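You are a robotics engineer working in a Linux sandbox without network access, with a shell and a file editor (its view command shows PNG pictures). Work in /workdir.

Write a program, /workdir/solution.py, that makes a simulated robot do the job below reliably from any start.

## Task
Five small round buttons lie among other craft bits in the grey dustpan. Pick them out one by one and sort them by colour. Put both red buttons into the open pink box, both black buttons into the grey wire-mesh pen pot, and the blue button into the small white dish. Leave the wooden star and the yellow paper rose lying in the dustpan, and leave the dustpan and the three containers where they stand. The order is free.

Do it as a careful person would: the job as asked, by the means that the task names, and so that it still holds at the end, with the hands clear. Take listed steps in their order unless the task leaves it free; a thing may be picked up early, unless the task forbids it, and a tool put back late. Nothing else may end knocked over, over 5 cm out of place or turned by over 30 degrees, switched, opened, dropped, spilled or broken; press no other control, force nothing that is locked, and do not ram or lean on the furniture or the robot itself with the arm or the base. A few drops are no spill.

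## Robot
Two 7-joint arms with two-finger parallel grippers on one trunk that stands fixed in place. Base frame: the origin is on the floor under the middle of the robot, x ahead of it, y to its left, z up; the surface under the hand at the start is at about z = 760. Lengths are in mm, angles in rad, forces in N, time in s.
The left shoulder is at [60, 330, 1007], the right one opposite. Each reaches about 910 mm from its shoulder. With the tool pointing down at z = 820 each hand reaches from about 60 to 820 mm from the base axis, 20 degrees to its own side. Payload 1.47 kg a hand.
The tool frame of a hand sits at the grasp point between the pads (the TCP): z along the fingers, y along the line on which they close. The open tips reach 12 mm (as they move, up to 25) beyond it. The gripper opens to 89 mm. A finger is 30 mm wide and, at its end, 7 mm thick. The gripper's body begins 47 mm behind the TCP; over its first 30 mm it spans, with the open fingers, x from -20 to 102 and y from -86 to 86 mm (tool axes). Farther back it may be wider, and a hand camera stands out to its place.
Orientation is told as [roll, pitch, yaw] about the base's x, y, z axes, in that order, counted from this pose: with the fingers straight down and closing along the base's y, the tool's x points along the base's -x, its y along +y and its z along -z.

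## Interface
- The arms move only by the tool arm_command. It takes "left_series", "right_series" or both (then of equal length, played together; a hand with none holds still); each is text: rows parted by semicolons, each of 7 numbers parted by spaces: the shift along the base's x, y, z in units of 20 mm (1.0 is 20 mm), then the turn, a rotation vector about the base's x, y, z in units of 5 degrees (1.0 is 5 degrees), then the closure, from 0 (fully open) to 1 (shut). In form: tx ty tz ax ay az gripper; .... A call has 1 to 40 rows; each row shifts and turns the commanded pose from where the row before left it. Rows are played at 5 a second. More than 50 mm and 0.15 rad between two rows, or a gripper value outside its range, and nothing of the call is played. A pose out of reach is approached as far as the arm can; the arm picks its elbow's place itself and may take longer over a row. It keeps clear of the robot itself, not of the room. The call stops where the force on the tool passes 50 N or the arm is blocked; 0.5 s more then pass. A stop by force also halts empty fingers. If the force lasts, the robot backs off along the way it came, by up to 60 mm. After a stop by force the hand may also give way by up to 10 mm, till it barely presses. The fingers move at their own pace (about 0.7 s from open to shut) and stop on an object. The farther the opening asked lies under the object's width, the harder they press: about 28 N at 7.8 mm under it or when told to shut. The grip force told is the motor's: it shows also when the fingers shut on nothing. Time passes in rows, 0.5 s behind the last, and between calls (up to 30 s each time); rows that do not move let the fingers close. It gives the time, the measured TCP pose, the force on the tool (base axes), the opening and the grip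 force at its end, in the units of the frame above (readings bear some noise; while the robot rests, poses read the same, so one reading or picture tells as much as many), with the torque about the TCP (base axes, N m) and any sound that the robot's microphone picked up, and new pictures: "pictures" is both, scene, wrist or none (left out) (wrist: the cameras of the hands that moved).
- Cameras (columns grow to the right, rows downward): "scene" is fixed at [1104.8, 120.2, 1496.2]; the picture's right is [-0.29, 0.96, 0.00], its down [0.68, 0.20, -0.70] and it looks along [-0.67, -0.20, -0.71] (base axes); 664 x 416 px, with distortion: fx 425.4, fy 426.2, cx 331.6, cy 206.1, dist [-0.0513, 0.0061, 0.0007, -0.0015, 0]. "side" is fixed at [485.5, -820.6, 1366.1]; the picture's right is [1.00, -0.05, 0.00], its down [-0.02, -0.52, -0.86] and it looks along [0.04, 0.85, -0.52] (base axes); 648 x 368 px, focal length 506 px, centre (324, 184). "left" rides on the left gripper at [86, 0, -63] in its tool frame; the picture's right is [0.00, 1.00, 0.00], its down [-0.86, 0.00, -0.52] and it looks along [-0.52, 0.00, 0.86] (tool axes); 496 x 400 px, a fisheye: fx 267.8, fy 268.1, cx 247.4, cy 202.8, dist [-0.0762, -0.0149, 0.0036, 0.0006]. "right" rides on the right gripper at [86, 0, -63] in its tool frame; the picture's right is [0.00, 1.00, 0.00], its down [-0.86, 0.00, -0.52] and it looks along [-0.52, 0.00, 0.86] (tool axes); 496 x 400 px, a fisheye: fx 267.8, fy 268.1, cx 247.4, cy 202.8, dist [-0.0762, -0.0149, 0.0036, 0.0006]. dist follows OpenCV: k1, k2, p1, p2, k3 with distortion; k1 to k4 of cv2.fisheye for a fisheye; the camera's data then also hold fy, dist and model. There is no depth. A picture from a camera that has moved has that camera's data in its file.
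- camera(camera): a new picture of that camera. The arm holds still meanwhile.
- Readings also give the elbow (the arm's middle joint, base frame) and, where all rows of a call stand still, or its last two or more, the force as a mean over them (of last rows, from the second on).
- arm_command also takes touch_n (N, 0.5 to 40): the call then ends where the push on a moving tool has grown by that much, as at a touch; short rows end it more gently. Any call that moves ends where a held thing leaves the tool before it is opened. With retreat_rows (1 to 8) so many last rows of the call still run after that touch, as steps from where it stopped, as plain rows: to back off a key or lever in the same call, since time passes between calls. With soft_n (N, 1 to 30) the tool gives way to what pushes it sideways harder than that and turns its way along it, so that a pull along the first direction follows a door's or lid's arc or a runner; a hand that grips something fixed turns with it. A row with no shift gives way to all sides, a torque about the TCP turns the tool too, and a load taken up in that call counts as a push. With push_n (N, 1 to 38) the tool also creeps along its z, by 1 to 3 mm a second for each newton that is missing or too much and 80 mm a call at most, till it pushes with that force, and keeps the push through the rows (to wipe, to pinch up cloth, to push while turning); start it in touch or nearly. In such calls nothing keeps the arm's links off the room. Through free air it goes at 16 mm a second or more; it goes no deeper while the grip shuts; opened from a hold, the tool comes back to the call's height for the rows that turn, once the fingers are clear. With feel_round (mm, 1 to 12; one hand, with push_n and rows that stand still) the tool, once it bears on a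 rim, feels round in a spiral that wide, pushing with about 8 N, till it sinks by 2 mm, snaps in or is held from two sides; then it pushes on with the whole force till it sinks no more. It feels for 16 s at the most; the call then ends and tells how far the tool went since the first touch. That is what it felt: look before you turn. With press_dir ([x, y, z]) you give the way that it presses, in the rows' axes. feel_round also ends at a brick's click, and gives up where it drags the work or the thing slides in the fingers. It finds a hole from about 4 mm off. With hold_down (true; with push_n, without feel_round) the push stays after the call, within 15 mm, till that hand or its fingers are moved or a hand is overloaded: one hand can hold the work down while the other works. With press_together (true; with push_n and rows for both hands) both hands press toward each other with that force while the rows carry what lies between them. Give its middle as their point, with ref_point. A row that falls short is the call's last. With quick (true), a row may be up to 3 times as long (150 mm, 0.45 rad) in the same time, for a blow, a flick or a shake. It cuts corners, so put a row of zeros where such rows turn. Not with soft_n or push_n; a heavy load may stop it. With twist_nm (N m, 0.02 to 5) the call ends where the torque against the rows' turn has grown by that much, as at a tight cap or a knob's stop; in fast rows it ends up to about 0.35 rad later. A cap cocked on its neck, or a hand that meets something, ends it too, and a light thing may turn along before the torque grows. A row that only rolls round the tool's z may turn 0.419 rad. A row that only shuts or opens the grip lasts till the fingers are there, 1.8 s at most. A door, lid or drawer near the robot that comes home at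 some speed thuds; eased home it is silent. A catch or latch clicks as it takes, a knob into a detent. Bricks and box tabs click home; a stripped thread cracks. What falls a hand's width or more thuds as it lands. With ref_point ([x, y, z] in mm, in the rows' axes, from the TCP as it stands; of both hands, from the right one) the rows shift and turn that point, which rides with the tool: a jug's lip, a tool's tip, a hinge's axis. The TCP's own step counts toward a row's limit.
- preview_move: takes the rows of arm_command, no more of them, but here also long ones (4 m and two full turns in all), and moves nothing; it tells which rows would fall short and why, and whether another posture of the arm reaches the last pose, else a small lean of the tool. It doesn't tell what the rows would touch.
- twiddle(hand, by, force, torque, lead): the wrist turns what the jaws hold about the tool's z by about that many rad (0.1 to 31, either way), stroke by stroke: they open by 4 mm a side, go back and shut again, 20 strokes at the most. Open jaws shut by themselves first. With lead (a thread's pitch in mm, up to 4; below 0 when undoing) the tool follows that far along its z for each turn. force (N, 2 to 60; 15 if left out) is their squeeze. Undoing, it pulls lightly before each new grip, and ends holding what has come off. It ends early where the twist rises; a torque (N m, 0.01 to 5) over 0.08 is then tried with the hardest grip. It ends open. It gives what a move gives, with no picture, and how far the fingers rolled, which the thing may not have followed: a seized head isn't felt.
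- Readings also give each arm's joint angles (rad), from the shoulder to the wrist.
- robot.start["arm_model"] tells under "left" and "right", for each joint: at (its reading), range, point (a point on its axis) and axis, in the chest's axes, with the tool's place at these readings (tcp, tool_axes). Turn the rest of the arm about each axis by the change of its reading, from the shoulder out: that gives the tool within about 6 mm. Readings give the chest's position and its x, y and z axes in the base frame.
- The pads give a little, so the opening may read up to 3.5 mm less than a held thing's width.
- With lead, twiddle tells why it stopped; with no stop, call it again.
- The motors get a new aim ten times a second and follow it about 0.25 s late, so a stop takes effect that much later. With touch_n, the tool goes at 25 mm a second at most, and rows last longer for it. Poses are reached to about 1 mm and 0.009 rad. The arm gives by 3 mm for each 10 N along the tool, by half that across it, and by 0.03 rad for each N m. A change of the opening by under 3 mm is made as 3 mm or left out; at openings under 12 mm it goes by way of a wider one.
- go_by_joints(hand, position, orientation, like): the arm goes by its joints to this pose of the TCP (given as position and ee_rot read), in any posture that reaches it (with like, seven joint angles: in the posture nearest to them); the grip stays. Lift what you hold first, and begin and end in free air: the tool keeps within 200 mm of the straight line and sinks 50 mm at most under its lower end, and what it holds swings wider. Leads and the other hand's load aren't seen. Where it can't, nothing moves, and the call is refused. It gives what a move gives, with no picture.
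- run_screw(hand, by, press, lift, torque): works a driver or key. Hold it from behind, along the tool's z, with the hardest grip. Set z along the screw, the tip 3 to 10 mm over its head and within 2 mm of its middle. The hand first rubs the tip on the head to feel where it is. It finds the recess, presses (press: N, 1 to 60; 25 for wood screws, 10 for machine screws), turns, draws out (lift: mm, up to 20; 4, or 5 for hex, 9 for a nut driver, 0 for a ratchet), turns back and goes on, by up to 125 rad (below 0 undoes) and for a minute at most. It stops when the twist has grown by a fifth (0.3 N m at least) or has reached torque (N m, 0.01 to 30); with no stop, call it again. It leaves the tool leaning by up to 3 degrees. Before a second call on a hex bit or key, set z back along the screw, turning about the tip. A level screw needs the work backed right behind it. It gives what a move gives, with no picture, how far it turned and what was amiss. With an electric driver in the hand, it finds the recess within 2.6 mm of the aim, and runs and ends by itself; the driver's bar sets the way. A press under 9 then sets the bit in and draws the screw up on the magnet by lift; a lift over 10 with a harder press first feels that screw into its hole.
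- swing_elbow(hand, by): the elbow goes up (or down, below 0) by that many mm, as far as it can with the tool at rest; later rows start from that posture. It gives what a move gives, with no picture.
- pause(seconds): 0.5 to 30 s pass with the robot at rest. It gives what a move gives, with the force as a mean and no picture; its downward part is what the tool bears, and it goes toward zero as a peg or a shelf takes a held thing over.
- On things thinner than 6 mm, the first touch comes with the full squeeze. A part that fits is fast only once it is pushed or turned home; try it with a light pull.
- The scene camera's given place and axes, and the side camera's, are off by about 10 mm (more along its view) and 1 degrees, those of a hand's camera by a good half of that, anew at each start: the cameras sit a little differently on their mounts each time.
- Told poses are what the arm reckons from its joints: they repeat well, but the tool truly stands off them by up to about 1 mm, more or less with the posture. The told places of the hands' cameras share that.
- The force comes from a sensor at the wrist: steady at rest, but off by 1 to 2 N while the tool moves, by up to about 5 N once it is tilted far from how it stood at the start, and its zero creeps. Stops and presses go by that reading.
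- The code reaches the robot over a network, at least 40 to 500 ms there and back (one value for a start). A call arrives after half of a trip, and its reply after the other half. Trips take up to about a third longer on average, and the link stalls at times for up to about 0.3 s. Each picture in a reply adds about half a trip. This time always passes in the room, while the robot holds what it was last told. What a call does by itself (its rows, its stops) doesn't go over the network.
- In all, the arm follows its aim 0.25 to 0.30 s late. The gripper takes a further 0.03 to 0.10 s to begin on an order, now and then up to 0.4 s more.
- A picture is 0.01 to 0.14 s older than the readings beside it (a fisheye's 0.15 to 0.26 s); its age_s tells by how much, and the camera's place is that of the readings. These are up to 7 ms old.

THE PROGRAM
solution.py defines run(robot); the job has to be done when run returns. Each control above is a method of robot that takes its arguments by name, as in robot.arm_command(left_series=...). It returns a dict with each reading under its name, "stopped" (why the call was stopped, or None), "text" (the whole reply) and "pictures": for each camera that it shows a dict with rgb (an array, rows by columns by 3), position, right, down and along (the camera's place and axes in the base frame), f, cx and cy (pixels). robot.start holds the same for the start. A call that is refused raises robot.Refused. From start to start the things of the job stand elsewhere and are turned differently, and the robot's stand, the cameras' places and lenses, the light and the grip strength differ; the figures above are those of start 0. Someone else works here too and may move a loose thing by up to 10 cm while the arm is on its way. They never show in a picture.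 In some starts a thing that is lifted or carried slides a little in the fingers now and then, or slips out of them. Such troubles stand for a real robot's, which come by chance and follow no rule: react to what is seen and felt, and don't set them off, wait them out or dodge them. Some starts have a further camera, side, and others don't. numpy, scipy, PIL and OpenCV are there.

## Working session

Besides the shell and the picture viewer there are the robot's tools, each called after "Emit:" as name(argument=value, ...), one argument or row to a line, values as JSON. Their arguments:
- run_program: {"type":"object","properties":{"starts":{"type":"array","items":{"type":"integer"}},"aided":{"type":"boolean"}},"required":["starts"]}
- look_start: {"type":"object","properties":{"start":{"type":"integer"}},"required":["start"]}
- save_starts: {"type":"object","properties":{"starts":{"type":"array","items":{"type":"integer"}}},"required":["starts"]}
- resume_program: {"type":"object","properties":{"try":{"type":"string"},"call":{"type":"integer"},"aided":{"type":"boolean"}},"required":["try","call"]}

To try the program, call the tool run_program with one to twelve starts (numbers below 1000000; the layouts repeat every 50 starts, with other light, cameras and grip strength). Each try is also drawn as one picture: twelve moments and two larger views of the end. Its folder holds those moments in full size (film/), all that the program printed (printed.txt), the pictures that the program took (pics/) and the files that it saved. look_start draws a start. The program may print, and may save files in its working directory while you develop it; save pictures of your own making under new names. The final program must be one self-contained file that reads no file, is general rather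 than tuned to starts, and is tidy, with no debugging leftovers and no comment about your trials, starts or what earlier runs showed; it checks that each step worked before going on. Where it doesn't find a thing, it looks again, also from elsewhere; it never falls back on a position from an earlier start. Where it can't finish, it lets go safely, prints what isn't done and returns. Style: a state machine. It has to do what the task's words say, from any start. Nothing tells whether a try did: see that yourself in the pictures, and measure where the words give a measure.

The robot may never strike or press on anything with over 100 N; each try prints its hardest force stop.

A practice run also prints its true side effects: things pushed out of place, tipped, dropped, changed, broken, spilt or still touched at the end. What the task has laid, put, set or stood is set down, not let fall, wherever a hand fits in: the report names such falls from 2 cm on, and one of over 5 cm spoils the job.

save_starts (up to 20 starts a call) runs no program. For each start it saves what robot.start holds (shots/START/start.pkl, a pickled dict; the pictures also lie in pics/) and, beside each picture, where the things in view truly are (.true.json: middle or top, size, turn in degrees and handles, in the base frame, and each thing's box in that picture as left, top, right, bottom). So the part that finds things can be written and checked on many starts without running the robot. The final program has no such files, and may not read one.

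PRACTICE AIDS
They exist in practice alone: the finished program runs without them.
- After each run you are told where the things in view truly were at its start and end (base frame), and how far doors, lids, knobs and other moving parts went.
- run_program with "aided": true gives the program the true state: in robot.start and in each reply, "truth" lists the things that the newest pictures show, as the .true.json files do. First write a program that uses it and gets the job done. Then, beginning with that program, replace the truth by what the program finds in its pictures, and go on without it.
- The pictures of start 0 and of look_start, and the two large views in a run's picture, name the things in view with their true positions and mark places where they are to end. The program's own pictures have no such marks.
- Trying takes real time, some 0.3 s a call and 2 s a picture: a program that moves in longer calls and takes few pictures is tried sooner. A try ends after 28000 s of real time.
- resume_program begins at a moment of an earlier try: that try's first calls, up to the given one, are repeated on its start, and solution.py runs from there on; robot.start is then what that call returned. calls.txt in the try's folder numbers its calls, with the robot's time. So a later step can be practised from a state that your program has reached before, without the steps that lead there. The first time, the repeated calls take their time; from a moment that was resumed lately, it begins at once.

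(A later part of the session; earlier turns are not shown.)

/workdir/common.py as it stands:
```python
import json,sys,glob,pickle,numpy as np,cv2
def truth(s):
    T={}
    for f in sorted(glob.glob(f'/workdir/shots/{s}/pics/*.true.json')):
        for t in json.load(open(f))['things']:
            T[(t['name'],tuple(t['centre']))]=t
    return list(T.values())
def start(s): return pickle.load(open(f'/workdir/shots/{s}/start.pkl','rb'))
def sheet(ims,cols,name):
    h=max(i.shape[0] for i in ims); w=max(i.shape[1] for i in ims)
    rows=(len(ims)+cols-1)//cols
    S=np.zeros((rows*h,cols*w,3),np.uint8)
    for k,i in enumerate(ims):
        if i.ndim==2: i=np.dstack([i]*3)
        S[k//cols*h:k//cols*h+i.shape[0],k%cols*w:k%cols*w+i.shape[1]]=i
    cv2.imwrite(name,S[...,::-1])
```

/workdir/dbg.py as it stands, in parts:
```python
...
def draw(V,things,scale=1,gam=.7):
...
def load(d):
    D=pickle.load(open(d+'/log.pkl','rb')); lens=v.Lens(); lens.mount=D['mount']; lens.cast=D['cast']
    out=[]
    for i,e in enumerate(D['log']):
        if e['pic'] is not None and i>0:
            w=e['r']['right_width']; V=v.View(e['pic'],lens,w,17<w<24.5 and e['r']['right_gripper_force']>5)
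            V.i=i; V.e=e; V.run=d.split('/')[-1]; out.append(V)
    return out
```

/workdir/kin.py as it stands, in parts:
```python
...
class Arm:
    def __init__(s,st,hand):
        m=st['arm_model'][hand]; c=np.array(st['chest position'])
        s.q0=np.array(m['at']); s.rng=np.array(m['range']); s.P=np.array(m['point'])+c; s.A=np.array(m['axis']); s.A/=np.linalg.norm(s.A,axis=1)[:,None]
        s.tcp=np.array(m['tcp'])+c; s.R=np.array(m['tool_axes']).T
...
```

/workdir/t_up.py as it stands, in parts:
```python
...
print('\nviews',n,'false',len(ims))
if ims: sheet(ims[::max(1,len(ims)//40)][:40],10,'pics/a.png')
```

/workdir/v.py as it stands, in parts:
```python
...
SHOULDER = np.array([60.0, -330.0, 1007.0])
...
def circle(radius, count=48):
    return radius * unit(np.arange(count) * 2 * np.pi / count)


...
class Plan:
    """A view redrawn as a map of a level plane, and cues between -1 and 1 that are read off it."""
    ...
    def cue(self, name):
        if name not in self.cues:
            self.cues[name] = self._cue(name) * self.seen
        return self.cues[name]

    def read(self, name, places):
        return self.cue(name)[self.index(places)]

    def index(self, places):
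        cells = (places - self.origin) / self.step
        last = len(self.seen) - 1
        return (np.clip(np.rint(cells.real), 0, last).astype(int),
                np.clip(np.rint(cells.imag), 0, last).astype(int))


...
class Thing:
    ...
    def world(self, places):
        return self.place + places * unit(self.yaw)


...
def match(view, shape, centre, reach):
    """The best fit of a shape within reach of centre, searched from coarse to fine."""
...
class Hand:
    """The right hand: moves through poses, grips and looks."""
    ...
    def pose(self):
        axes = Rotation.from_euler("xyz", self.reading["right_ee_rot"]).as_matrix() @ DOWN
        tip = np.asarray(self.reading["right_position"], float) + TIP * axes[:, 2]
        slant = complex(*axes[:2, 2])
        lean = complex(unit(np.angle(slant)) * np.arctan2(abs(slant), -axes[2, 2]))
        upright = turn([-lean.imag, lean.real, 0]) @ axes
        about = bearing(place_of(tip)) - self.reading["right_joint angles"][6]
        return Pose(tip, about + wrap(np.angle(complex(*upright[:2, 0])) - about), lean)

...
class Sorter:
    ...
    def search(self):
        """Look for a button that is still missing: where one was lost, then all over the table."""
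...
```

```bash
cd /workdir && python3 sm.py 014_ | grep -v "| gc *$" | sed 's/if r.get.*//;s/ err[0-9]\.[0-9]//;s/ tilt0//;s/held True//' | cut -c1-120; grep -H "TRUTH moved" runs/014_*/trace.txt | awk '{gsub(/[()j]/,""); print}' | sed 's/runs.014_start//;s/.trace.txt: *TRUTH moved//' | tr '\n' ';'
```

```text
== 014_start31
      locate dish (540.5-187.5j) 0 score 0.62 err 37.6 WRONG
  FORCED bit black (467+39j) h 20 
   @22 black pan(24,-95)  z9 tilt1 | OK
  FORCED lip blue (409-60j) h 20 
   @44 blue pan(-78,-34)  z7 tilt10 | grasp missed
   @51 black pan(-5,-1)  z6 | OK
   @63 blue pan(-83,-37)  z7 tilt10 | grasp LEFT missed
  FORCED lip red (311-96j) h 20 
   @80 red pan(-105,65)  z3 tilt7 | OK
  FORCED bit blue (461+41j) h 20 
   @102 blue pan(29,-91)  z9 tilt1 | OK
  FORCED back red (393+85j) h 20 
   @125 red pan(74,-25)  z5 | drag
   @131 red pan(53,-46)  z5 | gc LEFT dropped
   @139 red pan(-58,-62)  z8 tilt9 | grasp missed
   @146 red pan(-46,-61)  z6 | gc LEFT dropped
   @154 red pan(-155,-56)  z2 | OK audit finish
== 014_start35
   @12 blue pan(-15,-61)  z6 | missed
  FORCED lip black (408-108j) h 20 
   @25 black pan(-90,6)  z6 tilt10 | OK
  FORCED far black (740-236j) h 20 
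   @47 black pan(-211,-328)  z2 | OK
  FORCED bit blue (416+59j) h 53 
   @70 blue pan(92,1)  z5 | drag
   @79 red pan(55,-61)  z5 | OK
  FORCED pot red (435-316j) h 104 
   @101 red pan(-291,-30) pot13 z2 | OK
   @114 blue pan(92,1)  z5 | drag
   @121 blue pan(91,6)  z5 | drag
  FORCED lip blue (444-142j) h 20 
   @137 blue pan(-111,-51)  z3 tilt5 | OK audit finish
== 014_start50
  FORCED pot black (317-306j) h 104 
   @22 black pan(-234,153)  err276.5 z6 | missed
   @28 blue pan(-15,-59)  z6 | OK
  FORCED bit black (578+90j) h 44 
   @52 black pan(42,-110) box32 z8 tilt17 | grasp missed
   @59 red pan(55,-61)  z5 | OK
   @71 black pan(53,-106) box39 z5 | grasp missed
   @78 black pan(52,-108) box39 z5 | drag missed
   @83 black pan(53,-108) box39 z5 | grasp missed
   @90 black pan(53,-109) box38 z5 | drag
   @96 black pan(47,-82)  z5 | grasp missed
   @103 black pan(47,-81)  z5 | grasp missed
   @110 black pan(48,-78)  z5 | drag
  FORCED bit black (458+132j) h 50 
   @127 black pan(80,19)  z5 | drag missed
   @132 black pan(78,21)  z5 | drag missed
   @137 black pan(79,19)  z5 | drag
   @143 black pan(26,19)  z6 | OK
  FORCED lip red (527-1j) h 20  locate pan (495+61.9j) 90 score 0.69 err 28.0 WRONG locate pan (495+61.9j) 90 score 0.69
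   @166 red pan(-58,-30)  z8 tilt9 | grasp missed
   @173 red pan(-43,-61)  z6 | gc locate box (690+44.4j) 90 score 0.76 err 18.6 WRONG locate box (690+44.4j) 90 score 0.
== 014_start55
  FORCED far black (788-157j) h 20 
   @22 black pan(-220,-321)  z2 | OK
   @34 blue pan(-16,-60)  z6 | grasp missed
  FORCED out blue (602+12j) h 44 
   @53 blue pan(-48,-135) box9 z2 | drag missed
   @61 black pan(-6,0)  z6 | OK
  FORCED out red (603-31j) h 44 
   @84 red pan(-93,-136) box8 z2 | drag
   @90 red pan(-136,-162)  z2 | OK
  FORCED corner red (574+143j) h 53 
   @115 blue pan(-52,-135) box10 z2 | drag
   @124 red pan(76,-108)  z5 | drag
   @130 red pan(70,-81)  z5 | OK audit search
   @153 blue pan(-22,-137) box9 z2 | drag missed
   @160 blue pan(-22,-135) box10 z2 | drag missed
   @167 blue pan(-22,-137) box10 z2 | drag audit S 
== 014_start77
      locate box (345.6-471.2j) 90 score 0.73 err 693.6 WRONG
      locate dish (817.5-26j) 0 score 0.66 err 37.6 WRONG
  FORCED far black (744-16j) h 20 
   @22 black pan(-129,-309)  z2 | OK
  FORCED side blue (329+28j) h 20 
   @44 blue pan(-88,105)  z5 tilt10 | drag
   @50 blue pan(-131,102)  z2 | gc relocate carry lower release
  FORCED far black (766-0j) h 20 
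   @74 black pan(-115,-333)  z2 | drag missed
   @79 black pan(-115,-333)  z2 | drag
   @86 black pan(-121,-322)  z2 | drag missed
   @91 black pan(-121,-321)  z2 | OK
  FORCED out red (571+18j) h 20 
   @113 red pan(-98,-139) box38 z2 | OK
  FORCED back red (400+191j) h 53  locate pot (392-143.5j) 0 score 0.65 err 12.7 WRONG
   @136 red pan(73,31)  z5 | grasp missed
   @141 red pan(72,32)  z5 | OK audit finish
== 014_start78
   @12 black pan(-16,59)  z6 | gc LEFT 
  FORCED pot black (606-276j) h 104 held False
   @26 black pan(-16,63)  z6 | OK
  FORCED far blue (834-172j) h 20 
   @48 blue pan(-237,-287)  z2 | drag missed
   @53 blue pan(-237,-287)  z2 | drag
   @59 blue pan(-290,-197)  z2 | OK
  FORCED far black (824-57j) h 32 
   @81 black pan(-124,-277) box32 z2 | drag missed
   @86 black pan(-124,-276) box31 z2 | drag
   @92 black pan(-142,-201)  z2 | OK
  FORCED corner red (652+144j) h 53 
   @114 red pan(78,-104)  z5 | drag missed
   @119 red pan(56,57)  z5 | gc LEFT dropped
   @127 red pan(-77,-85)  z7 tilt10 | OK
   @139 red pan(79,-102) box39 z5 | drag
  FORCED bit red (544+137j) h 50 
   @156 red pan(88,15)  z5 | drag
   @162 red pan(75,39)  z5 | gc lower 
== 014_start93
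  FORCED far black (790-12j) h 50 
   @22 black pan(-75,-309) box17 z2 | drag missed
   @27 black pan(-75,-310) box17 z2 | drag missed
   @32 black pan(-75,-310) box17 z2 | drag missed
   @37 black pan(-75,-309) box17 z2 | drag missed
   @42 black pan(-75,-310) box17 z2 | drag missed
   @50 blue pan(-16,-60)  z6 | gc finish
31 pan 374+15 376+12;31 pan 376+12 378+14;35 pan 420-23 418-21;35 pan 418-21 405-27;35 pan 404-27 382-40;50 pan 467+62 469+62;78 dish 914-108 912-109;78 pan 548+66 549+63;93 dish 849+33 893-10;
```

```bash
cd /workdir && cat > dr.py <<'EOF'
import sys,re,glob,numpy as np
# details of drags / missed grasps
for d in sorted(glob.glob(f'runs/{sys.argv[1]}*')):
    L=open(d+'/trace.txt').read().replace('np.complex128','').replace('np.float64','').split('\n')
    for i,l in enumerate(L):
        if l.startswith(sys.argv[2]):
            g=L[i-1]; m=re.search(r'array\(\[(.*?)\]\), heading=\(?(.*?)\)?, lean=\(?(.*?)\)?\) open (\S+) pull (.*)',g)
            tip=np.array(eval(m[1])); lean=complex(m[3]); rows=[]; j=i+1
            while L[j].startswith(' '):
                r=re.match(r'\s+(\d+) \S+ \[(.*?)\] w (\S+) Fz (\S+)\s*(.*)',L[j])
                if r:
                    p=np.array(eval(r[2])); a=abs(lean); t=p+25*np.array([np.sin(a)*np.cos(np.angle(lean)),np.sin(a)*np.sin(np.angle(lean)),-np.cos(a)])
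                    rows.append('%s:%s%s'%(r[1],np.round(t-tip,1 if len(rows)==1 else 0).tolist(),'T' if 'as much' in r[5] else r[5][:30]))
                j+=1
            nxt=L[j].split()[0]
            if len(sys.argv)>3 and nxt!='MISSED': continue
            k=i
            while not L[k].startswith('REACH'): k-=1
            print(d[-2:],L[k].split(')  ')[1][:14],'h%.0f l%.0f o%s z%.1f'%(np.degrees(float(m[2])),np.degrees(abs(lean)),m[4][:2],tip[2]-760),' '.join(rows).replace('.0,',',').replace('.0]',']').replace(', ',' '),re.sub(r'\s+',' ',str(np.round(np.fromstring(m[5][1:-1],sep=' ')[:2]))) if sys.argv[2]=='DRAG' else '',nxt[:4])
EOF
python3 dr.py 014_ DRAG; python3 dr.py 014_ GRASP m; grep -B3 -A1 "TRUTH moved dish" runs/014_start93/trace.txt | cut -c1-130
```

```text
31 pan(74,-25 h96 l0 o0. z7.5 127:[0 0 12] 128:[-0.7 -0.1 -2.1]T 129:[21 -21 -2] [ 22. -21.] CHOO
35 pan(92,1 h79 l0 o0. z7.5 72:[-0 -0 12] 73:[-0 -0.6 1.6]T 74:[-25 -14 -4] [-26. -15.] CHOO
35 pan(92,1 h79 l0 o0. z7.5 116:[-0 0 12] 117:[-0.5 0.1 -0.9]T 118:[-47 -29 -4] [-47. -28.] CHOO
35 pan(91,6 h81 l0 o0. z7.5 123:[-0 1 11] 124:[0.7 -0.4 -0.8]T 125:[-43 -33 -1] [-44. -33.] CHOO
50 pan(52,-108) b h41 l0 o0. z7.5 80:[-0 -0 12] 81:[0.1 0.6 -1.1] [-29. -8.] MISS
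50 pan(53,-109) b h41 l0 o0. z7.5 92:[0 -0 12] 93:[0.4 0.5 -1]T 94:[-27 -8 -1] [-29. -8.] CHOO
50 pan(48,-78 h42 l0 o0. z7.5 112:[0 -0 12] 113:[-0.4 0.4 -1]T 114:[-24 -14 -1] [-26. -15.] CHOO
50 pan(80,19 h81 l0 o0. z7.5 129:[0 -0 12] 130:[-0.2 0.5 -1.2] [ 0. -55.] MISS
50 pan(78,21 h65 l0 o0. z7.5 134:[-1 -0 12] 135:[0.7 0.5 -1.1] [ 0. -55.] MISS
50 pan(79,19 h65 l0 o0. z7.5 139:[-0 0 12] 140:[-0 0.5 -1.1]T 141:[1 -53 -1] [ 0. -55.] CHOO
55 pan(-48,-135)  h92 l8 o36 z7.1 55:[0 0 13] 56:[0.1 -0.5 -1.1] [ 0. 30.] MISS
55 pan(-93,-136)  h89 l0 o0. z4.0 86:[0 -0 12] 87:[0.3 0.1 -1.2]T 88:[27 -47 -1] [ 27. -48.] CHOO
55 pan(-52,-135)  h92 l8 o36 z7.1 117:[0 -0 12] 118:[0.1 0.1 -1]T 119:[0 29 -1] [ 0. 30.] CHOO
55 pan(76,-108 h-3 l0 o0. z7.5 126:[0 -0 12] 127:[0.5 0.1 -1.5]T 128:[-28 -7 -2] [-29. -8.] CHOO
55 pan(-22,-137)  h94 l8 o36 z7.1 155:[-0 -0 11] 156:[0.4 0.1 -1.4] [ 0. 30.] MISS
55 pan(-22,-135)  h79 l8 o36 z7.1 162:[1 -0 12] 163:[-0.3 0 -1.2] [ 0. 30.] MISS
55 pan(-22,-137)  h94 l8 o36 z7.1 169:[0 0 12] 170:[0.3 0.2 -0.9]T 171:[0 29 -1] [ 0. 30.] CHOO
77 pan(-88,105 h83 l0 o0. z7.4 46:[-0 -0 12] 47:[-0.2 0.1 1]T 48:[1 -54 -4] [ 0. -55.] CHOO
77 pan(-115,-333 h25 l16 o0. z8.1 76:[-0 -0 12] 77:[0 0.2 -1.3] [-95. -55.] MISS
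77 pan(-115,-333 h25 l16 o0. z8.1 81:[0 -1 13] 82:[0.1 0.3 -1.2]T 83:[-14 -8 -1] [-95. -55.] CHOO
77 pan(-121,-322 h25 l12 o0. z7.1 88:[-6 -2 47] 89:[-3.1 -1 -0.9] [-95. -55.] MISS
78 pan(-237,-287 h12 l18 o0. z8.6 50:[0 -1 11] 51:[0 0.4 -1.7] [-95. -55.] MISS
78 pan(-237,-287 h12 l18 o0. z8.6 55:[0 -0 12] 56:[0.5 0.2 -1.8]T 57:[-95 -55 -2] [-95. -55.] CHOO
78 pan(-124,-277) h20 l22 o0. z9.6 83:[-3 -1 42] 84:[-3.2 0.5 -1.5] [-106. -28.] MISS
78 pan(-124,-276) h20 l22 o0. z9.6 88:[-3 -1 42] 89:[-2.6 -1.6 -1.6]T 90:[-108 -31 -5] [-106. -28.] CHOO
78 pan(78,-104 h99 l20 o0. z12.6 116:[-0 0 11] 117:[0.2 0.2 -1.8] [-48. -28.] MISS
78 pan(79,-102) b h98 l20 o0. z12.6 141:[-0 -0 12] 142:[-0.1 -0 -1.2]T 143:[-46 -26 -2] [-48. -27.] CHOO
78 pan(88,15 h60 l0 o0. z7.5 158:[0 0 12] 159:[-0.1 0.3 -1.8]T 160:[-24 -14 -2] [-26. -15.] CHOO
93 pan(-75,-309)  h-6 l22 o0. z9.6 24:[-9 1 43] 25:[-5.4 -1.1 10] [-14. -53.] MISS
93 pan(-75,-310)  h39 l20 o0. z9.1 29:[-7 -5 42] 30:[-5 -2.9 6.2] [ 0. -110.] MISS
93 pan(-75,-310)  h39 l20 o0. z9.1 34:[-6 -6 42] 35:[-5.3 -3.1 2.4] [ 0. -110.] MISS
93 pan(-75,-309)  h-6 l22 o0. z9.6 39:[-9 0 42] 40:[-5.5 -1.5 3.7] [-14. -53.] MISS
93 pan(-75,-310)  h39 l20 o0. z9.1 44:[-7 -5 41] 45:[-4.9 -3.4 21.2] [ 0. -110.] MISS
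31 pan(-78,-34 h22 l0 o36 z5.0 46:[1 0 12] 47:[-0.1 0.7 -0.6]T 48:[2 0 3] 49:[1 -0 4]  MISS
31 pan(-83,-37 h7 l0 o36 z4.9 65:[0 0 12] 66:[0.2 0.6 -1.2]T 67:[1 1 2]stopped in row 2 (right hand): 68:[1 1 2]  MISS
31 pan(-58,-62 h7 l0 o36 z4.9 141:[-0 -1 12] 142:[0.2 0.7 -0.6]T 143:[1 2 2] 144:[0 2 2]  MISS
50 pan(42,-110) b h-5 l0 o36 z3.5 54:[-0 1 12] 55:[0.2 0.1 3.7]T 56:[-0 0 4] 57:[-0 0 4]  MISS
50 pan(53,-106) b h176 l0 o36 z3.5 73:[0 0 12] 74:[0.1 0.3 3.7]T 75:[0 1 4] 76:[-0 0 4]  MISS
50 pan(53,-108) b h-4 l0 o36 z3.5 85:[-0 0 12] 86:[0.4 0.2 3.6]T 87:[1 0 4] 88:[0 0 4]  MISS
50 pan(47,-82 h42 l0 o36 z3.5 98:[0 -0 12] 99:[0.4 0.3 3.6]T 100:[1 0 4] 101:[-0 -1 4]  MISS
50 pan(47,-81 h42 l0 o36 z3.5 105:[1 -0 11] 106:[-0.2 0.4 3.6]T 107:[-0 0 4] 108:[-0 0 4]  MISS
50 pan(-58,-30 h6 l0 o36 z5.0 168:[0 -1 11] 169:[0.3 0.3 0.2]T 170:[1 1 3] 171:[0 1 3]  MISS
55 pan(-16,-60 h39 l0 o36 z3.5 36:[0 0 13] 37:[0.3 0.2 0]T 38:[0 0 0] 39:[-0 -0 0]  MISS
77 pan(73,31 h57 l0 o36 z3.5 138:[0 0 12] 139:[-0.1 0.1 5.7]T  MISS
   18 60.2 [781.8, -14.5, 908.3] w 22.0 Fz -0.4   
   19 64.0 [783.5, -13.9, 833.9] w 22.0 Fz -0.3   
FORCED far black (790-12j) h 50 held True
   TRUTH moved dish (849+33j) (893-10j)
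   20 65.3 [783.8, -14.4, 833.9] w 26.5 Fz 0.0   
```

```bash
cd /workdir && python3 - <<'EOF'
from dbg import *
from v import *
mx=[]
for d in glob.glob('runs/01[14]_*'):
    L=pickle.load(open(d+'/log.pkl','rb'))['log']
    if d[-2:] in('93','77','78'): print(d,L[0]['r']['chest position'],[ (i,round(L[i]['r']['clock']-L[i-1]['r']['clock'],1),L[i]['r']['right_joint angles'][3]) for i in {'93':(23,24,25,45),'77':(87,88,89),'78':(82,83,84)}[d[-2:]]])
    for e in L:
        r=e['r']
        if 'right_position' not in r: continue
        h=Hand.__new__(Hand); h.reading=r; p=h.pose
        mx.append((round(np.linalg.norm(p.wrist-SHOULDER),1),r['right_joint angles'][3],round(np.degrees(abs(p.lean)))))
mx.sort(); print([tuple(map(float,m)) for m in mx[-60::5]])
ims=[]
for run,i in(('014_start50',95),('014_start77',135),('014_start77',56)):
    V=[V for V in load('runs/'+run) if V.i>=i][0]; pan=Thing(*V.e['T']['pan'])
    if i==56: ims.append(draw(V,[('dish',Thing(V.e['T']['dish'][0]))])); continue
    P=Plan(V,pan.place,130,1.0,8); c=np.uint8(np.clip(np.exp(P.colour)**.6*255,0,255)); c[P.cue('yellow')>0]//=np.array([1,2,1],np.uint8); c[P.seen==0]//=2; ims.append(cv2.resize(c,(400,400)))
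    for n,q in (('star',23-100j),('rose',70)): print(n,np.median(P.colour[P.index(pan.world(q+circle(5,12)))],0).round(2),end=' ')
sheet(ims,3,'pics/a.png')
EOF
python3 tr.py 014_start77 55 58 l | cut -c1-300
```

```text
runs/014_start93 [-0.0, -0.0, 1007.0] [(23, 4.3, 0.661), (24, 1.5, 0.419), (25, 4.5, 0.372), (45, 3.2, 0.377)]
runs/014_start78 [-0.0, 0.1, 1006.7] [(82, 4.4, 0.815), (83, 1.8, 0.333), (84, 5.4, 0.393)]
runs/014_start77 [0.1, 0.1, 1007.2] [(87, 2.5, 0.197), (88, 1.1, 0.48), (89, 5.8, 0.428)]
[(646.5, 0.572, 2.0), (646.8, 0.56, 16.0), (647.5, 0.51, 20.0), (647.6, 0.52, 18.0), (648.1, 0.489, 20.0), (648.4, 0.445, 24.0), (648.5, 0.335, 0.0), (648.5, 0.466, 12.0), (648.6, 0.429, 18.0), (648.7, 0.435, 19.0), (648.8, 0.417, 14.0), (649.0, 0.396, 20.0)]
star [-0.72 -0.84 -1.06] rose [-1.4  -1.42 -1.65] star [-0.53 -0.71 -0.94] rose [-1.53 -1.64 -2.05]  | 55 t156 331,-18,9.6 w22.0 
CARRY | 56 t163 844,-12,40.7 w22.0P  {dish (978.5-24.5j) 0 score 0.57 err 128.4} {dish (851-8j) 0 score 0.46 err 1.0}
RELOCATE | 57 t166 744,-53,164.3 w22.0P  {dish (850-9.5j) 0 score 0.69 err 1.1} {box (651.9+150j) 89 score 0.95 err 2.1}
CARRY | 58 t170 837,-14,41.6 w22.0P  {dish (978.5-22j) 0 score 0.57 err 128.2} {dish (849-10j) 0 score 0.52 err 2.2}
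LOWER
```

View /workdir/pics/a.png

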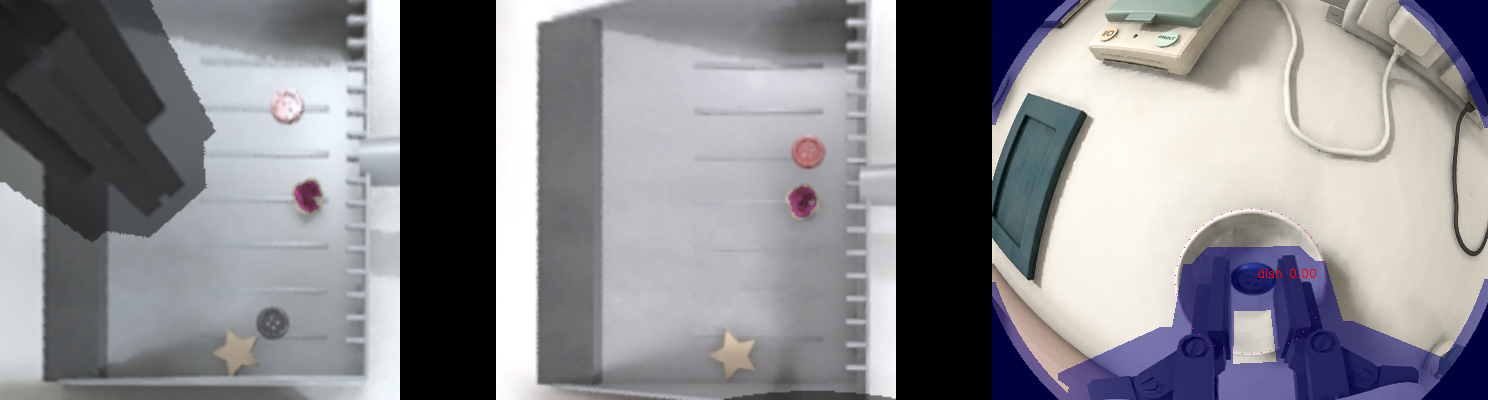

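```bash
cd /workdir; ls; wc -l src/*.py; cat build.sh; cat src/a_head.py
```

```text
build.sh
but.pkl
common.py
dbg.py
dr.py
kin.py
ls_truth.py
match.pkl
pics
runs
shots
sm.py
solution.py
src
start0
t_but.py
t_but2.py
t_coarse.py
t_col.py
t_cover.py
t_expo.py
t_match.py
t_plan.py
t_pot.py
t_spot.py
t_up.py
tr.py
v.py
vis0.py
x_lip.py
xlib.py
  114 src/a_head.py
  348 src/b_vision.py
  429 src/c_motion.py
  410 src/d_job.py
   89 src/z_dev.py
 1390 total
#!/bin/bash
# build.sh final | dev | aid
cd /workdir
cat src/a_head.py src/b_vision.py src/c_motion.py src/d_job.py > v.py
case $1 in
final) cp v.py solution.py;;
dev) (cat v.py; sed -e 's/@AID@/False/' -e "s/@LIMIT@/${3:-900}/" -e "s/@STRESS@/'$2'.split()/" src/z_dev.py) > solution.py;;
aid) (cat v.py; sed 's/@AID@/True/' src/z_dev.py) > solution.py;;
esac
python3 -c "import ast;ast.parse(open('solution.py').read())"
"""Sort the five buttons out of the dustpan: red to the box, black to the pot, blue to the dish.

The right hand does the job and its camera does all the looking.  Lengths are in mm and angles
in rad, in the base frame; places on the table are complex numbers x + iy.
"""
from collections import namedtuple
from copy import copy
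from dataclasses import dataclass, replace
from itertools import product

import cv2
import numpy as np
from scipy.ndimage import maximum_filter1d
from scipy.optimize import least_squares
from scipy.sparse.csgraph import dijkstra
from scipy.spatial import KDTree
from scipy.spatial.distance import cdist
from scipy.spatial.transform import Rotation

TABLE, TABLE_EDGE = 760.0, 230.0             # its height, and where it begins in front of the robot
HOME = {"red": "box", "black": "pot", "blue": "dish"}
WANTED = {"red": 2, "black": 2, "blue": 1}

BUTTON_RADIUS, BUTTON_HEIGHT = 11.0, 4.0
BOX_HALF, BOX_HEIGHT = (95.0, 75.0), 40.0
POT_RADIUS, POT_HEIGHT = 40.0, 98.0
DISH_RADIUS, DISH_HEIGHT = 42.0, 30.0
PAN_HALF, PAN_HEIGHT, PAN_LIP = (108.0, 122.0), 47.0, 44.0      # the handle points along its x
BOTTLE_RADIUS, BOTTLE_HEIGHT = 20.0, 132.0
RADIUS = {"pot": POT_RADIUS, "dish": DISH_RADIUS, "bottle": BOTTLE_RADIUS}
FLOOR = {"pan": 3.5, "box": 2.0, "pot": 4.0, "dish": 7.0, "table": 0.0}

FULL_OPENING, FINGER_HALF = 89.0, 15.0
TIP = 25.0                                   # the fingertips of a narrow grip, beyond the TCP
CAMERA = np.array([86.0, 0.0, -63.0])        # in the tool frame
CAMERA_AXES = np.array([[0, 1, 0], [-0.8562, 0, -0.5167], [-0.5167, 0, 0.8562]])
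DOWN = np.diag([-1.0, 1.0, -1.0])            # the tool's axes at zero roll, pitch and yaw
UP = np.array([0.0, 0.0, 1.0])
SHOULDER = np.array([60.0, -330.0, 1007.0])
WRIST_BACK, WRIST_OFFSET = 272.0, 76.0       # the wrist's centre, from the fingertips
WRIST_RANGE = (150.0, 640.0)                 # its distance from the shoulder
UPRIGHT_REACH = 700.0                        # beyond this distance the hand has to lean

TRAVEL = 125.0                               # fingertip height that clears the pot
AIM = 52.0                                   # one from which a grasp is aimed
CARRY = 46.0                                 # one that just clears the box and the dish
GATE = {"box": CARRY, "dish": CARRY, "pot": 120.0}    # where the way down into each begins
POT_DEPTH = 48.5                             # the finger links meet the pot's rim below this
ROLL = 0.14                                  # a sideways lean that puts one fingertip down first
OPEN, GRIP, RELEASE = 36.0, 12.0, 27.0       # openings asked for: to straddle, hold and let go


# ---------------------------------------------------------------------------------- geometry

def unit(angle):
    return np.exp(1j * np.asarray(angle))


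def wrap(angle):
    return float(np.angle(unit(angle)))


def point(place, height=0.0):
    """Base-frame points at the given places, so high above the table."""
    place = np.asarray(place, complex)
    return np.stack(np.broadcast_arrays(place.real, place.imag, TABLE + np.asarray(height)), -1)


def place_of(points):
    return points[..., 0] + 1j * points[..., 1]


def turn(vector):
    return Rotation.from_rotvec(vector).as_matrix()


def grid(reach, step):
    steps = np.arange(-round(reach / step), round(reach / step) + 1) * step
    return steps[:, None] + 1j * steps[None, :]


def circle(radius, count=48):
    return radius * unit(np.arange(count) * 2 * np.pi / count)


def line(start, end, step=10.0):
    return np.linspace(start, end, max(2, int(abs(end - start) / step) + 1)).astype(complex)


def polyline(corners, step=10.0):
    return np.concatenate([corners[:1]]
                          + [line(a, b, step)[1:] for a, b in zip(corners, corners[1:])])


def corners_of(half):
    """A rectangle's corners, anticlockwise and back to the first."""
    return np.array([1, -1, -1, 1, 1]) * half[0] + np.array([1j, 1j, -1j, -1j, 1j]) * half[1]


def distance_to(places, others):
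    """From each of the places to the nearest of the others."""
    if not len(others):
        return np.full(np.shape(places), np.inf)
    return KDTree(point(others)).query(point(places))[0]


def block(xs, ys, zs):
    return np.array([(x, y, z) for x in xs for y in ys for z in zs], float)


def tip_reach(opening):
    """How far the fingertips stand beyond the TCP: they swing on links as they close."""
    return TIP - 55.0 + np.sqrt(55.0 ** 2 - (opening / 2 - 9.0) ** 2)
```

```bash
cd /workdir; cat src/b_vision.py
```

```text
# ------------------------------------------------------------------------------------ vision

class Lens:
    """What is learnt about the hand's camera: the error of its mount and its colour cast."""

    def __init__(self):
        self.mount = np.zeros(6)
        self.cast = None


class View:
    """One picture of a hand's fisheye, with its colours as logarithms relative to the table."""

    def __init__(self, picture, lens, opening, holding=False):
        self.picture, self.lens = picture, lens
        self.position = np.asarray(picture["position"], float)
        self.axes = np.array([picture[k] for k in ("right", "down", "along")], float)
        self.clear = self._clear_pixels(opening, holding)
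        colour = np.log(picture["rgb"].astype(np.float32) + 8.0)
        seen = colour[self.clear > 0]
        light = seen.mean(1)
        low, high = np.percentile(light, [60, 90])
        if lens.cast is None:
            table = np.median(seen[(light >= low) & (light <= high)], 0)
            lens.cast = table - table.mean()
        self.colour = (colour - lens.cast - high).astype(np.float32)

    def _pixels(self, rays, mount=None):
        mount = self.lens.mount if mount is None else mount
        rays = (rays - mount[:3]) @ turn(mount[3:])
        p = self.picture
        off_axis = np.maximum(np.hypot(rays[..., 0], rays[..., 1]), 1e-9)
        angle = np.minimum(np.arctan2(off_axis, rays[..., 2]), 1.5)
        scale = angle * np.polyval([*p["dist"][::-1], 1.0], angle ** 2) / off_axis
        return np.stack([p["f"] * scale * rays[..., 0] + p["cx"],
                         p["fy"] * scale * rays[..., 1] + p["cy"]], -1)

    def project(self, points, mount=None):
        return self._pixels((points - self.position) @ self.axes.T, mount)

    def _clear_pixels(self, opening, holding):
        """The pixels that are inside the image circle and not hidden by the hand."""
        p = self.picture
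        clear = np.zeros(p["rgb"].shape[:2], np.uint8)
        cv2.circle(clear, (round(p["cx"]), round(p["cy"])), round(0.97 * p["f"]), 1, -1)
        half, tip = opening / 2, tip_reach(opening)
        parts = [block((-25, 25), (-55, 0, 55), (-47, -62))]
        for side in (-1, 1):
            inner = 0 if holding else side * half
            parts.append(np.vstack([block((-16, 16), (inner, side * (half + 8)), (tip, tip - 8)),
                                    block((-12, 12), (inner, side * (half + 17)), (tip - 11,))]))
            parts.append(block((-16, 16), side * (half + np.array([0, 17])), (tip - 11, tip - 45)))
            parts.append(np.vstack([block((-14, 14), side * (half + np.array([0, 22])), (tip - 42,)),
                                    block((-14, 14), (side * 10, side * (half + 58)), (-48,))]))
        for part in parts:
            corners = self._pixels((part - CAMERA) @ CAMERA_AXES.T).round().astype(np.int32)
            cv2.fillConvexPoly(clear, cv2.convexHull(corners), 0)
        margin = 7 if self.lens.mount.any() else 21
        return cv2.erode(clear, np.ones((margin, margin), np.uint8))

    def without(self, points):
        """The same view with the outline of these points blanked out."""
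        other = copy(self)
        other.clear = self.clear.copy()
        outline = cv2.convexHull(self.project(points).round().astype(np.int32))
        cv2.fillConvexPoly(other.clear, outline, 0)
        return other

    def sees(self, points):
        columns, rows = self.project(points).round().astype(int).T
        inside = (rows >= 0) & (rows < self.clear.shape[0]) & (columns >= 0) \
            & (columns < self.clear.shape[1])
        return inside & (self.clear[rows * inside, columns * inside] > 0)


class Plan:
    """A view redrawn as a map of a level plane, and cues between -1 and 1 that are read off it."""

    def __init__(self, view, centre, reach, step, height):
        places = centre + grid(reach, step)
        self.origin, self.step, self.eye = places[0, 0], step, place_of(view.position)
        pixels = view.project(point(places, height)).astype(np.float32)
        self.colour = cv2.remap(view.colour, pixels, None, cv2.INTER_LINEAR,
                                borderMode=cv2.BORDER_REPLICATE)
        self.seen = cv2.remap(view.clear, pixels, None, cv2.INTER_NEAREST).astype(np.float32)
        self.blur = max(0.8, np.linalg.norm(point(centre, height) - view.position)
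                        / view.picture["f"] / step * 0.7)
        self.cues = {"seen": self.seen}

    def _edges(self):
        """Edges as complex numbers: twice the angle of their normal, and their strength."""
        smooth = cv2.GaussianBlur(self.colour, (0, 0), self.blur)
        slope = (cv2.Sobel(smooth, -1, 0, 1) + 1j * cv2.Sobel(smooth, -1, 1, 0)) * self.blur / 8
        return (slope ** 2).sum(2) / ((np.abs(slope) ** 2).sum(2) + 0.03 ** 2)

    def _cue(self, name):
        if name == "edge":
            return self._edges()
        red, green, blue = cv2.split(cv2.GaussianBlur(self.colour, (0, 0), self.blur))
        light = (red + green + blue) / 3
        tint = np.maximum(np.maximum(red, green), blue) - np.minimum(np.minimum(red, green), blue)
        cue = {"pink": lambda: np.minimum((red - green - 0.09) / 0.03, (red - blue - 0.03) / 0.05),
               "grey": lambda: np.minimum((-light - 0.45) / 0.2, (blue - red + 0.16) / 0.06),
               "white": lambda: np.minimum((light + 0.95) / 0.3, (0.17 - tint) / 0.06),
               "green": lambda: np.minimum((green - np.maximum(red, blue) - 0.06) / 0.04,
                                           (-light - 0.3) / 0.15),
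               "yellow": lambda: np.minimum(green - blue - 0.25, red - green + 0.05) / 0.05,
               "red": lambda: np.minimum(red - green - 0.3, 0.3 - green + blue) / 0.05,
               "blue": lambda: (blue - red - 0.28) / 0.05,
               "black": lambda: np.minimum(cv2.morphologyEx(light, cv2.MORPH_BLACKHAT, np.ones((27, 27)))
                                           - 0.3 - 0.4 * np.maximum(light + 1.3, 0), 0.3 - tint) / 0.05,
               "light": lambda: (light + 1.1) / 0.4}[name]()
        return np.clip(cue, -1, 1)

    def cue(self, name):
        if name not in self.cues:
            self.cues[name] = self._cue(name) * self.seen
        return self.cues[name]

    def read(self, name, places):
        return self.cue(name)[self.index(places)]

    def index(self, places):
        cells = (places - self.origin) / self.step
        last = len(self.seen) - 1
        return (np.clip(np.rint(cells.real), 0, last).astype(int),
                np.clip(np.rint(cells.imag), 0, last).astype(int))


Probe = namedtuple("Probe", "cue height places weight normal facing", defaults=[0, 0])
# A shape needs the score "confirm" where it is expected, and the score "accept" anywhere else.
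Shape = namedtuple("Shape", "probes symmetry step confirm accept")


@dataclass
class Thing:
    place: complex
    yaw: float = 0.0
    score: float = 0.0
    colour: str = None
    upended: bool = False                       # a button on its edge; it faces along its yaw

    def local(self, places):
        return (places - self.place) * unit(-self.yaw)

    def world(self, places):
        return self.place + places * unit(self.yaw)


def ring(radius, height, weight, count=48):
    return Probe("edge", height, circle(radius, count), weight, circle(1, count))


def wall(cue, start, end, height, weight):
    """Probes on both sides of a wall that runs anticlockwise round a thing.

    The outline is the wall's top for a camera on its inner side, and its foot otherwise.
    """
    outward = -1j * unit(np.angle(end - start))
    return [Probe(cue, level, line(start, end, 15) - side * gap * outward, side * weight / 4,
                  facing=facing * outward)
            for level, facing in ((height, -1), (2, 1)) for gap in (2.5, 10.0) for side in (1, -1)]


def pan_probes():
    a, b = PAN_HALF
    lip = -a + PAN_LIP

    def across(x):
        return line(x - 1j * (b - 6), x + 1j * (b - 6), 16)

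    def sides(start, end, y):
        return np.r_[line(start + 1j * y, end + 1j * y), line(start - 1j * y, end - 1j * y)]

    return [Probe("grey", 3, np.r_[circle(45, 8), circle(90, 16)], 0.04),
            Probe("light", 3, np.r_[across(-a - 9), across(lip + 9)], 0.12),
            Probe("light", 3, np.r_[across(-a + 9), across(lip - 9)], -0.12),
            Probe("light", 3, sides(-a + 6, lip - 6, b - 9), -0.06),
            Probe("light", 3, sides(-a + 4, lip - 20, b + 9), 0.06),
            Probe("grey", PAN_HEIGHT, across(a + 9), -0.04),
            Probe("edge", 3, np.r_[across(-a), across(lip)], 0.16, 1),
            Probe("edge", PAN_HEIGHT, across(a), 0.08, 1),
            Probe("edge", 3, sides(-a + 4, lip - 20, b - 1), 0.08, 1j),
            Probe("edge", 25, sides(-45, -15, b - 1), 0.10, 1j),
            Probe("edge", PAN_HEIGHT, sides(52, a - 6, b - 1), 0.14, 1j)]


def box_probes():
    corners = corners_of(BOX_HALF)
    probes = [Probe("pink", 2, circle(45, 12), 0.12)]
    for start, end in zip(corners, corners[1:]):
        trim = 8 * unit(np.angle(end - start))
        probes += wall("pink", start + trim, end - trim, BOX_HEIGHT, 0.22)
    return probes


SHAPES = {
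    "pan": Shape(pan_probes(), 1, 10.0, 0.5, 0.66),
    "box": Shape(box_probes(), 2, 10.0, 0.5, 0.72),
    "pot": Shape([Probe("grey", 2, np.r_[circle(33, 16), circle(18, 8)], 0.2),
                  Probe("grey", 2, circle(50, 24), -0.1), ring(POT_RADIUS - 0.5, 2, 0.35),
                  ring(POT_RADIUS, POT_HEIGHT, 0.2), ring(POT_RADIUS - 4, POT_HEIGHT, 0.15)],
                 0, 2.0, 0.4, 0.52),
    "dish": Shape([ring(DISH_RADIUS, DISH_HEIGHT, 0.5), ring(DISH_RADIUS - 3.5, DISH_HEIGHT, 0.3),
                   Probe("white", DISH_HEIGHT, np.r_[circle(40, 16), circle(30, 12)], 0.2)],
                  0, 2.0, 0.38, 0.6),
}


def _probe(probe, plans, places, yaw):
    """For each place: the mean cue under a probe, the share of it in view, and whether it applies."""
    offsets = probe.places * unit(yaw)
    plan = plans[probe.height]
    cells = plan.index(places[:, None] + offsets)
    values = plan.cue(probe.cue)[cells]
    if probe.cue == "edge":
        values = (values * np.conj(probe.normal * unit(yaw)) ** 2).real
    applies = ((plan.eye - places - offsets[0]) * np.conj(probe.facing * unit(yaw))).real >= 0
    return values.mean(1) * applies, plan.seen[cells].mean(1) * applies, applies


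def _rate(shape, plans, places, yaw):
    """How well the shape fits at each of the places; a part of it may be out of view."""
    weights = np.array([probe.weight for probe in shape.probes])
    values, seen, applies = np.stack([_probe(p, plans, places, yaw) for p in shape.probes], -1)
    return values @ weights / np.maximum(seen @ np.abs(weights), 0.7 * applies @ np.abs(weights))


def match(view, shape, centre, reach):
    """The best fit of a shape within reach of centre, searched from coarse to fine."""
    size = max(np.abs(probe.places).max() for probe in shape.probes) + 4
    heights = {probe.height for probe in shape.probes}
    step, yaw_step = shape.step, np.radians(7.5)
    yaws = np.arange(0, 2 * np.pi / shape.symmetry, yaw_step) if shape.symmetry else [0.0]
    for fineness in ((2.0, 1.0, 1.0) if shape.symmetry else (1.5, 0.5)):
        plans = {h: Plan(view, centre, reach + size, fineness, h) for h in heights}
        places = (centre + grid(reach, step)).ravel()
        likely = _probe(shape.probes[0], plans, places, 0.0)[0] > 0.15
        places = places[likely & (places.real > TABLE_EDGE)]
        if not len(places):
            return Thing(centre)
        scores = np.array([_rate(shape, plans, places, yaw) for yaw in yaws])
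        i, j = np.unravel_index(scores.argmax(), scores.shape)
        best = Thing(complex(places[j]), float(yaws[i]), float(scores[i, j]))
        centre, reach, step, yaw_step = best.place, 2.5 * step, step / 4, yaw_step / 3
        yaws = best.yaw + yaw_step * np.arange(-3, 4) if shape.symmetry else yaws
    return best


def find_bottle(views, centre, reach):
    """The green glue bottle, the one tall thing about: an upright column that is green in all views."""
    places = centre + grid(reach, 4.0)
    rated, seen = [], []
    for view in views:
        plans = [Plan(view, centre, reach, 4.0, height) for height in (25, 40, 55, 70, 85)]
        seen.append(np.all([plan.seen for plan in plans], 0))
        rated.append(np.mean([plan.cue("green") for plan in plans], 0) * seen[-1])
    scores = cv2.GaussianBlur(np.sum(rated, 0) / np.maximum(np.sum(seen, 0), 1.5), (0, 0), 1.5)
    return Thing(complex(places.flat[scores.argmax()]), score=float(scores.max()))


def colour_of(plan, place):
    """A button's colour; "glare" where a reflection hides it, and None for any other bit."""
    face = plan.colour[plan.index(place + np.r_[circle(4, 12), circle(7, 20), circle(9, 28)])]
    around = np.median(plan.colour[plan.index(place + circle(15, 32))].mean(1))
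    red, green, blue = face.T
    if np.median(red - green) > 0.4 and np.median(green - blue) < 0.3:
        return "red"
    if np.median(blue - red) > 0.35:
        return "blue"
    if np.median(green - blue) > 0.2:
        return None
    light = np.median(face.mean(1))
    return "black" if light < around - 0.2 and np.median(np.ptp(face, axis=1)) < 0.25 else "glare"


def find_buttons(view, centre, reach, floor=FLOOR["pan"], accept=0.5):
    """The round edges of a button's size around centre, each with its colour, best first."""
    step = 0.5 if reach < 60 else 1.0
    plan = Plan(view, centre, reach + 18, step, floor + 0.6 * BUTTON_HEIGHT)
    offsets = grid(BUTTON_RADIUS + 3, step) + 1e-9
    band = np.exp(-0.5 * ((np.abs(offsets) - BUTTON_RADIUS) / 0.6) ** 2)
    pattern = band / band.sum() * (offsets / np.abs(offsets)) ** 2
    edges = plan.cue("edge")
    scores = sum(cv2.filter2D(np.float32(part(edges)), -1, np.float32(part(pattern)))
                 for part in (np.real, np.imag))
    window = np.ones((int(14 / step) | 1,) * 2, np.uint8)
    buttons = []
    for i, j in zip(*np.nonzero((scores > accept) & (scores == cv2.dilate(scores, window)))):
        if abs(plan.origin + step * complex(i, j) - centre) > reach:
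            continue
        shift = [(line[2] - line[0]) / (4 * line[1] - 2 * line[0] - 2 * line[2] + 1e-9)
                 for line in (scores[i - 1:i + 2, j], scores[i, j - 1:j + 2])]
        place = complex(plan.origin + step * complex(i + shift[0], j + shift[1]))
        buttons.append(Thing(place, score=float(scores[i, j]), colour=colour_of(plan, place)))
    return sorted((b for b in buttons if b.colour), key=lambda b: -b.score)


def find_upended(view, centre, reach, colour):
    """Buttons that stand on their edge: lone oval patches of the colour, as long as a button."""
    plan = Plan(view, centre, reach, 1.0, BUTTON_RADIUS)
    patches = np.uint8(plan.cue(colour) > 0)
    hidden = cv2.dilate(np.uint8(plan.seen == 0), np.ones((7, 7)))
    buttons = []
    for outline in cv2.findContours(patches, cv2.RETR_EXTERNAL, cv2.CHAIN_APPROX_NONE)[0]:
        (j, i), (width, length), angle = cv2.minAreaRect(outline)
        if width > length:
            width, length, angle = length, width, angle + 90
        oval = 2.5 < width < 0.9 * length and cv2.contourArea(outline) > 0.6 * width * length
        if oval and 16.5 < length < 31 and not hidden[outline[:, 0, 1], outline[:, 0, 0]].any():
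            buttons.append(Thing(complex(plan.origin + complex(i, j)), np.radians(90 - angle),
                                 colour=colour, upended=True))
    return buttons


def calibrate(lens, views, centre):
    """Fit the error of the camera's mount so that all views agree on where the buttons lie.

    Returns whether they do agree in the end.
    """
    height = FLOOR["pan"] + 0.6 * BUTTON_HEIGHT
    spread = np.array([6.0, 6.0, 6.0, 0.012, 0.012, 0.012])
    for link in (24.0, 6.0):
        tracks = []
        for view in views:
            for button in find_buttons(view, centre, 150):
                sight = (view, view.project(point(button.place, height)), button.place)
                near = [t for t in tracks if abs(np.mean([s[2] for s in t]) - button.place) < link]
                if near:
                    near[0].append(sight)
                else:
                    tracks.append([sight])
        tracks = [track for track in tracks if len(track) >= 3]
        if sum(len(track) for track in tracks) < 10:
            return False

        def misfit(values):
            places = values[6::2] + 1j * values[7::2]
            errors = [view.project(point(place, height), values[:6] * spread) - pixel
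                      for track, place in zip(tracks, places) for view, pixel, _ in track]
            return np.r_[np.ravel(errors) / 0.5, values[:6]]

        guess = np.array([track[0][2] for track in tracks])
        fit = least_squares(misfit, np.r_[lens.mount / spread, guess.view(float)], loss="soft_l1")
        lens.mount = fit.x[:6] * spread
    return np.percentile(np.abs(fit.fun[:-6]), 80) * 0.5 < 1.2
```

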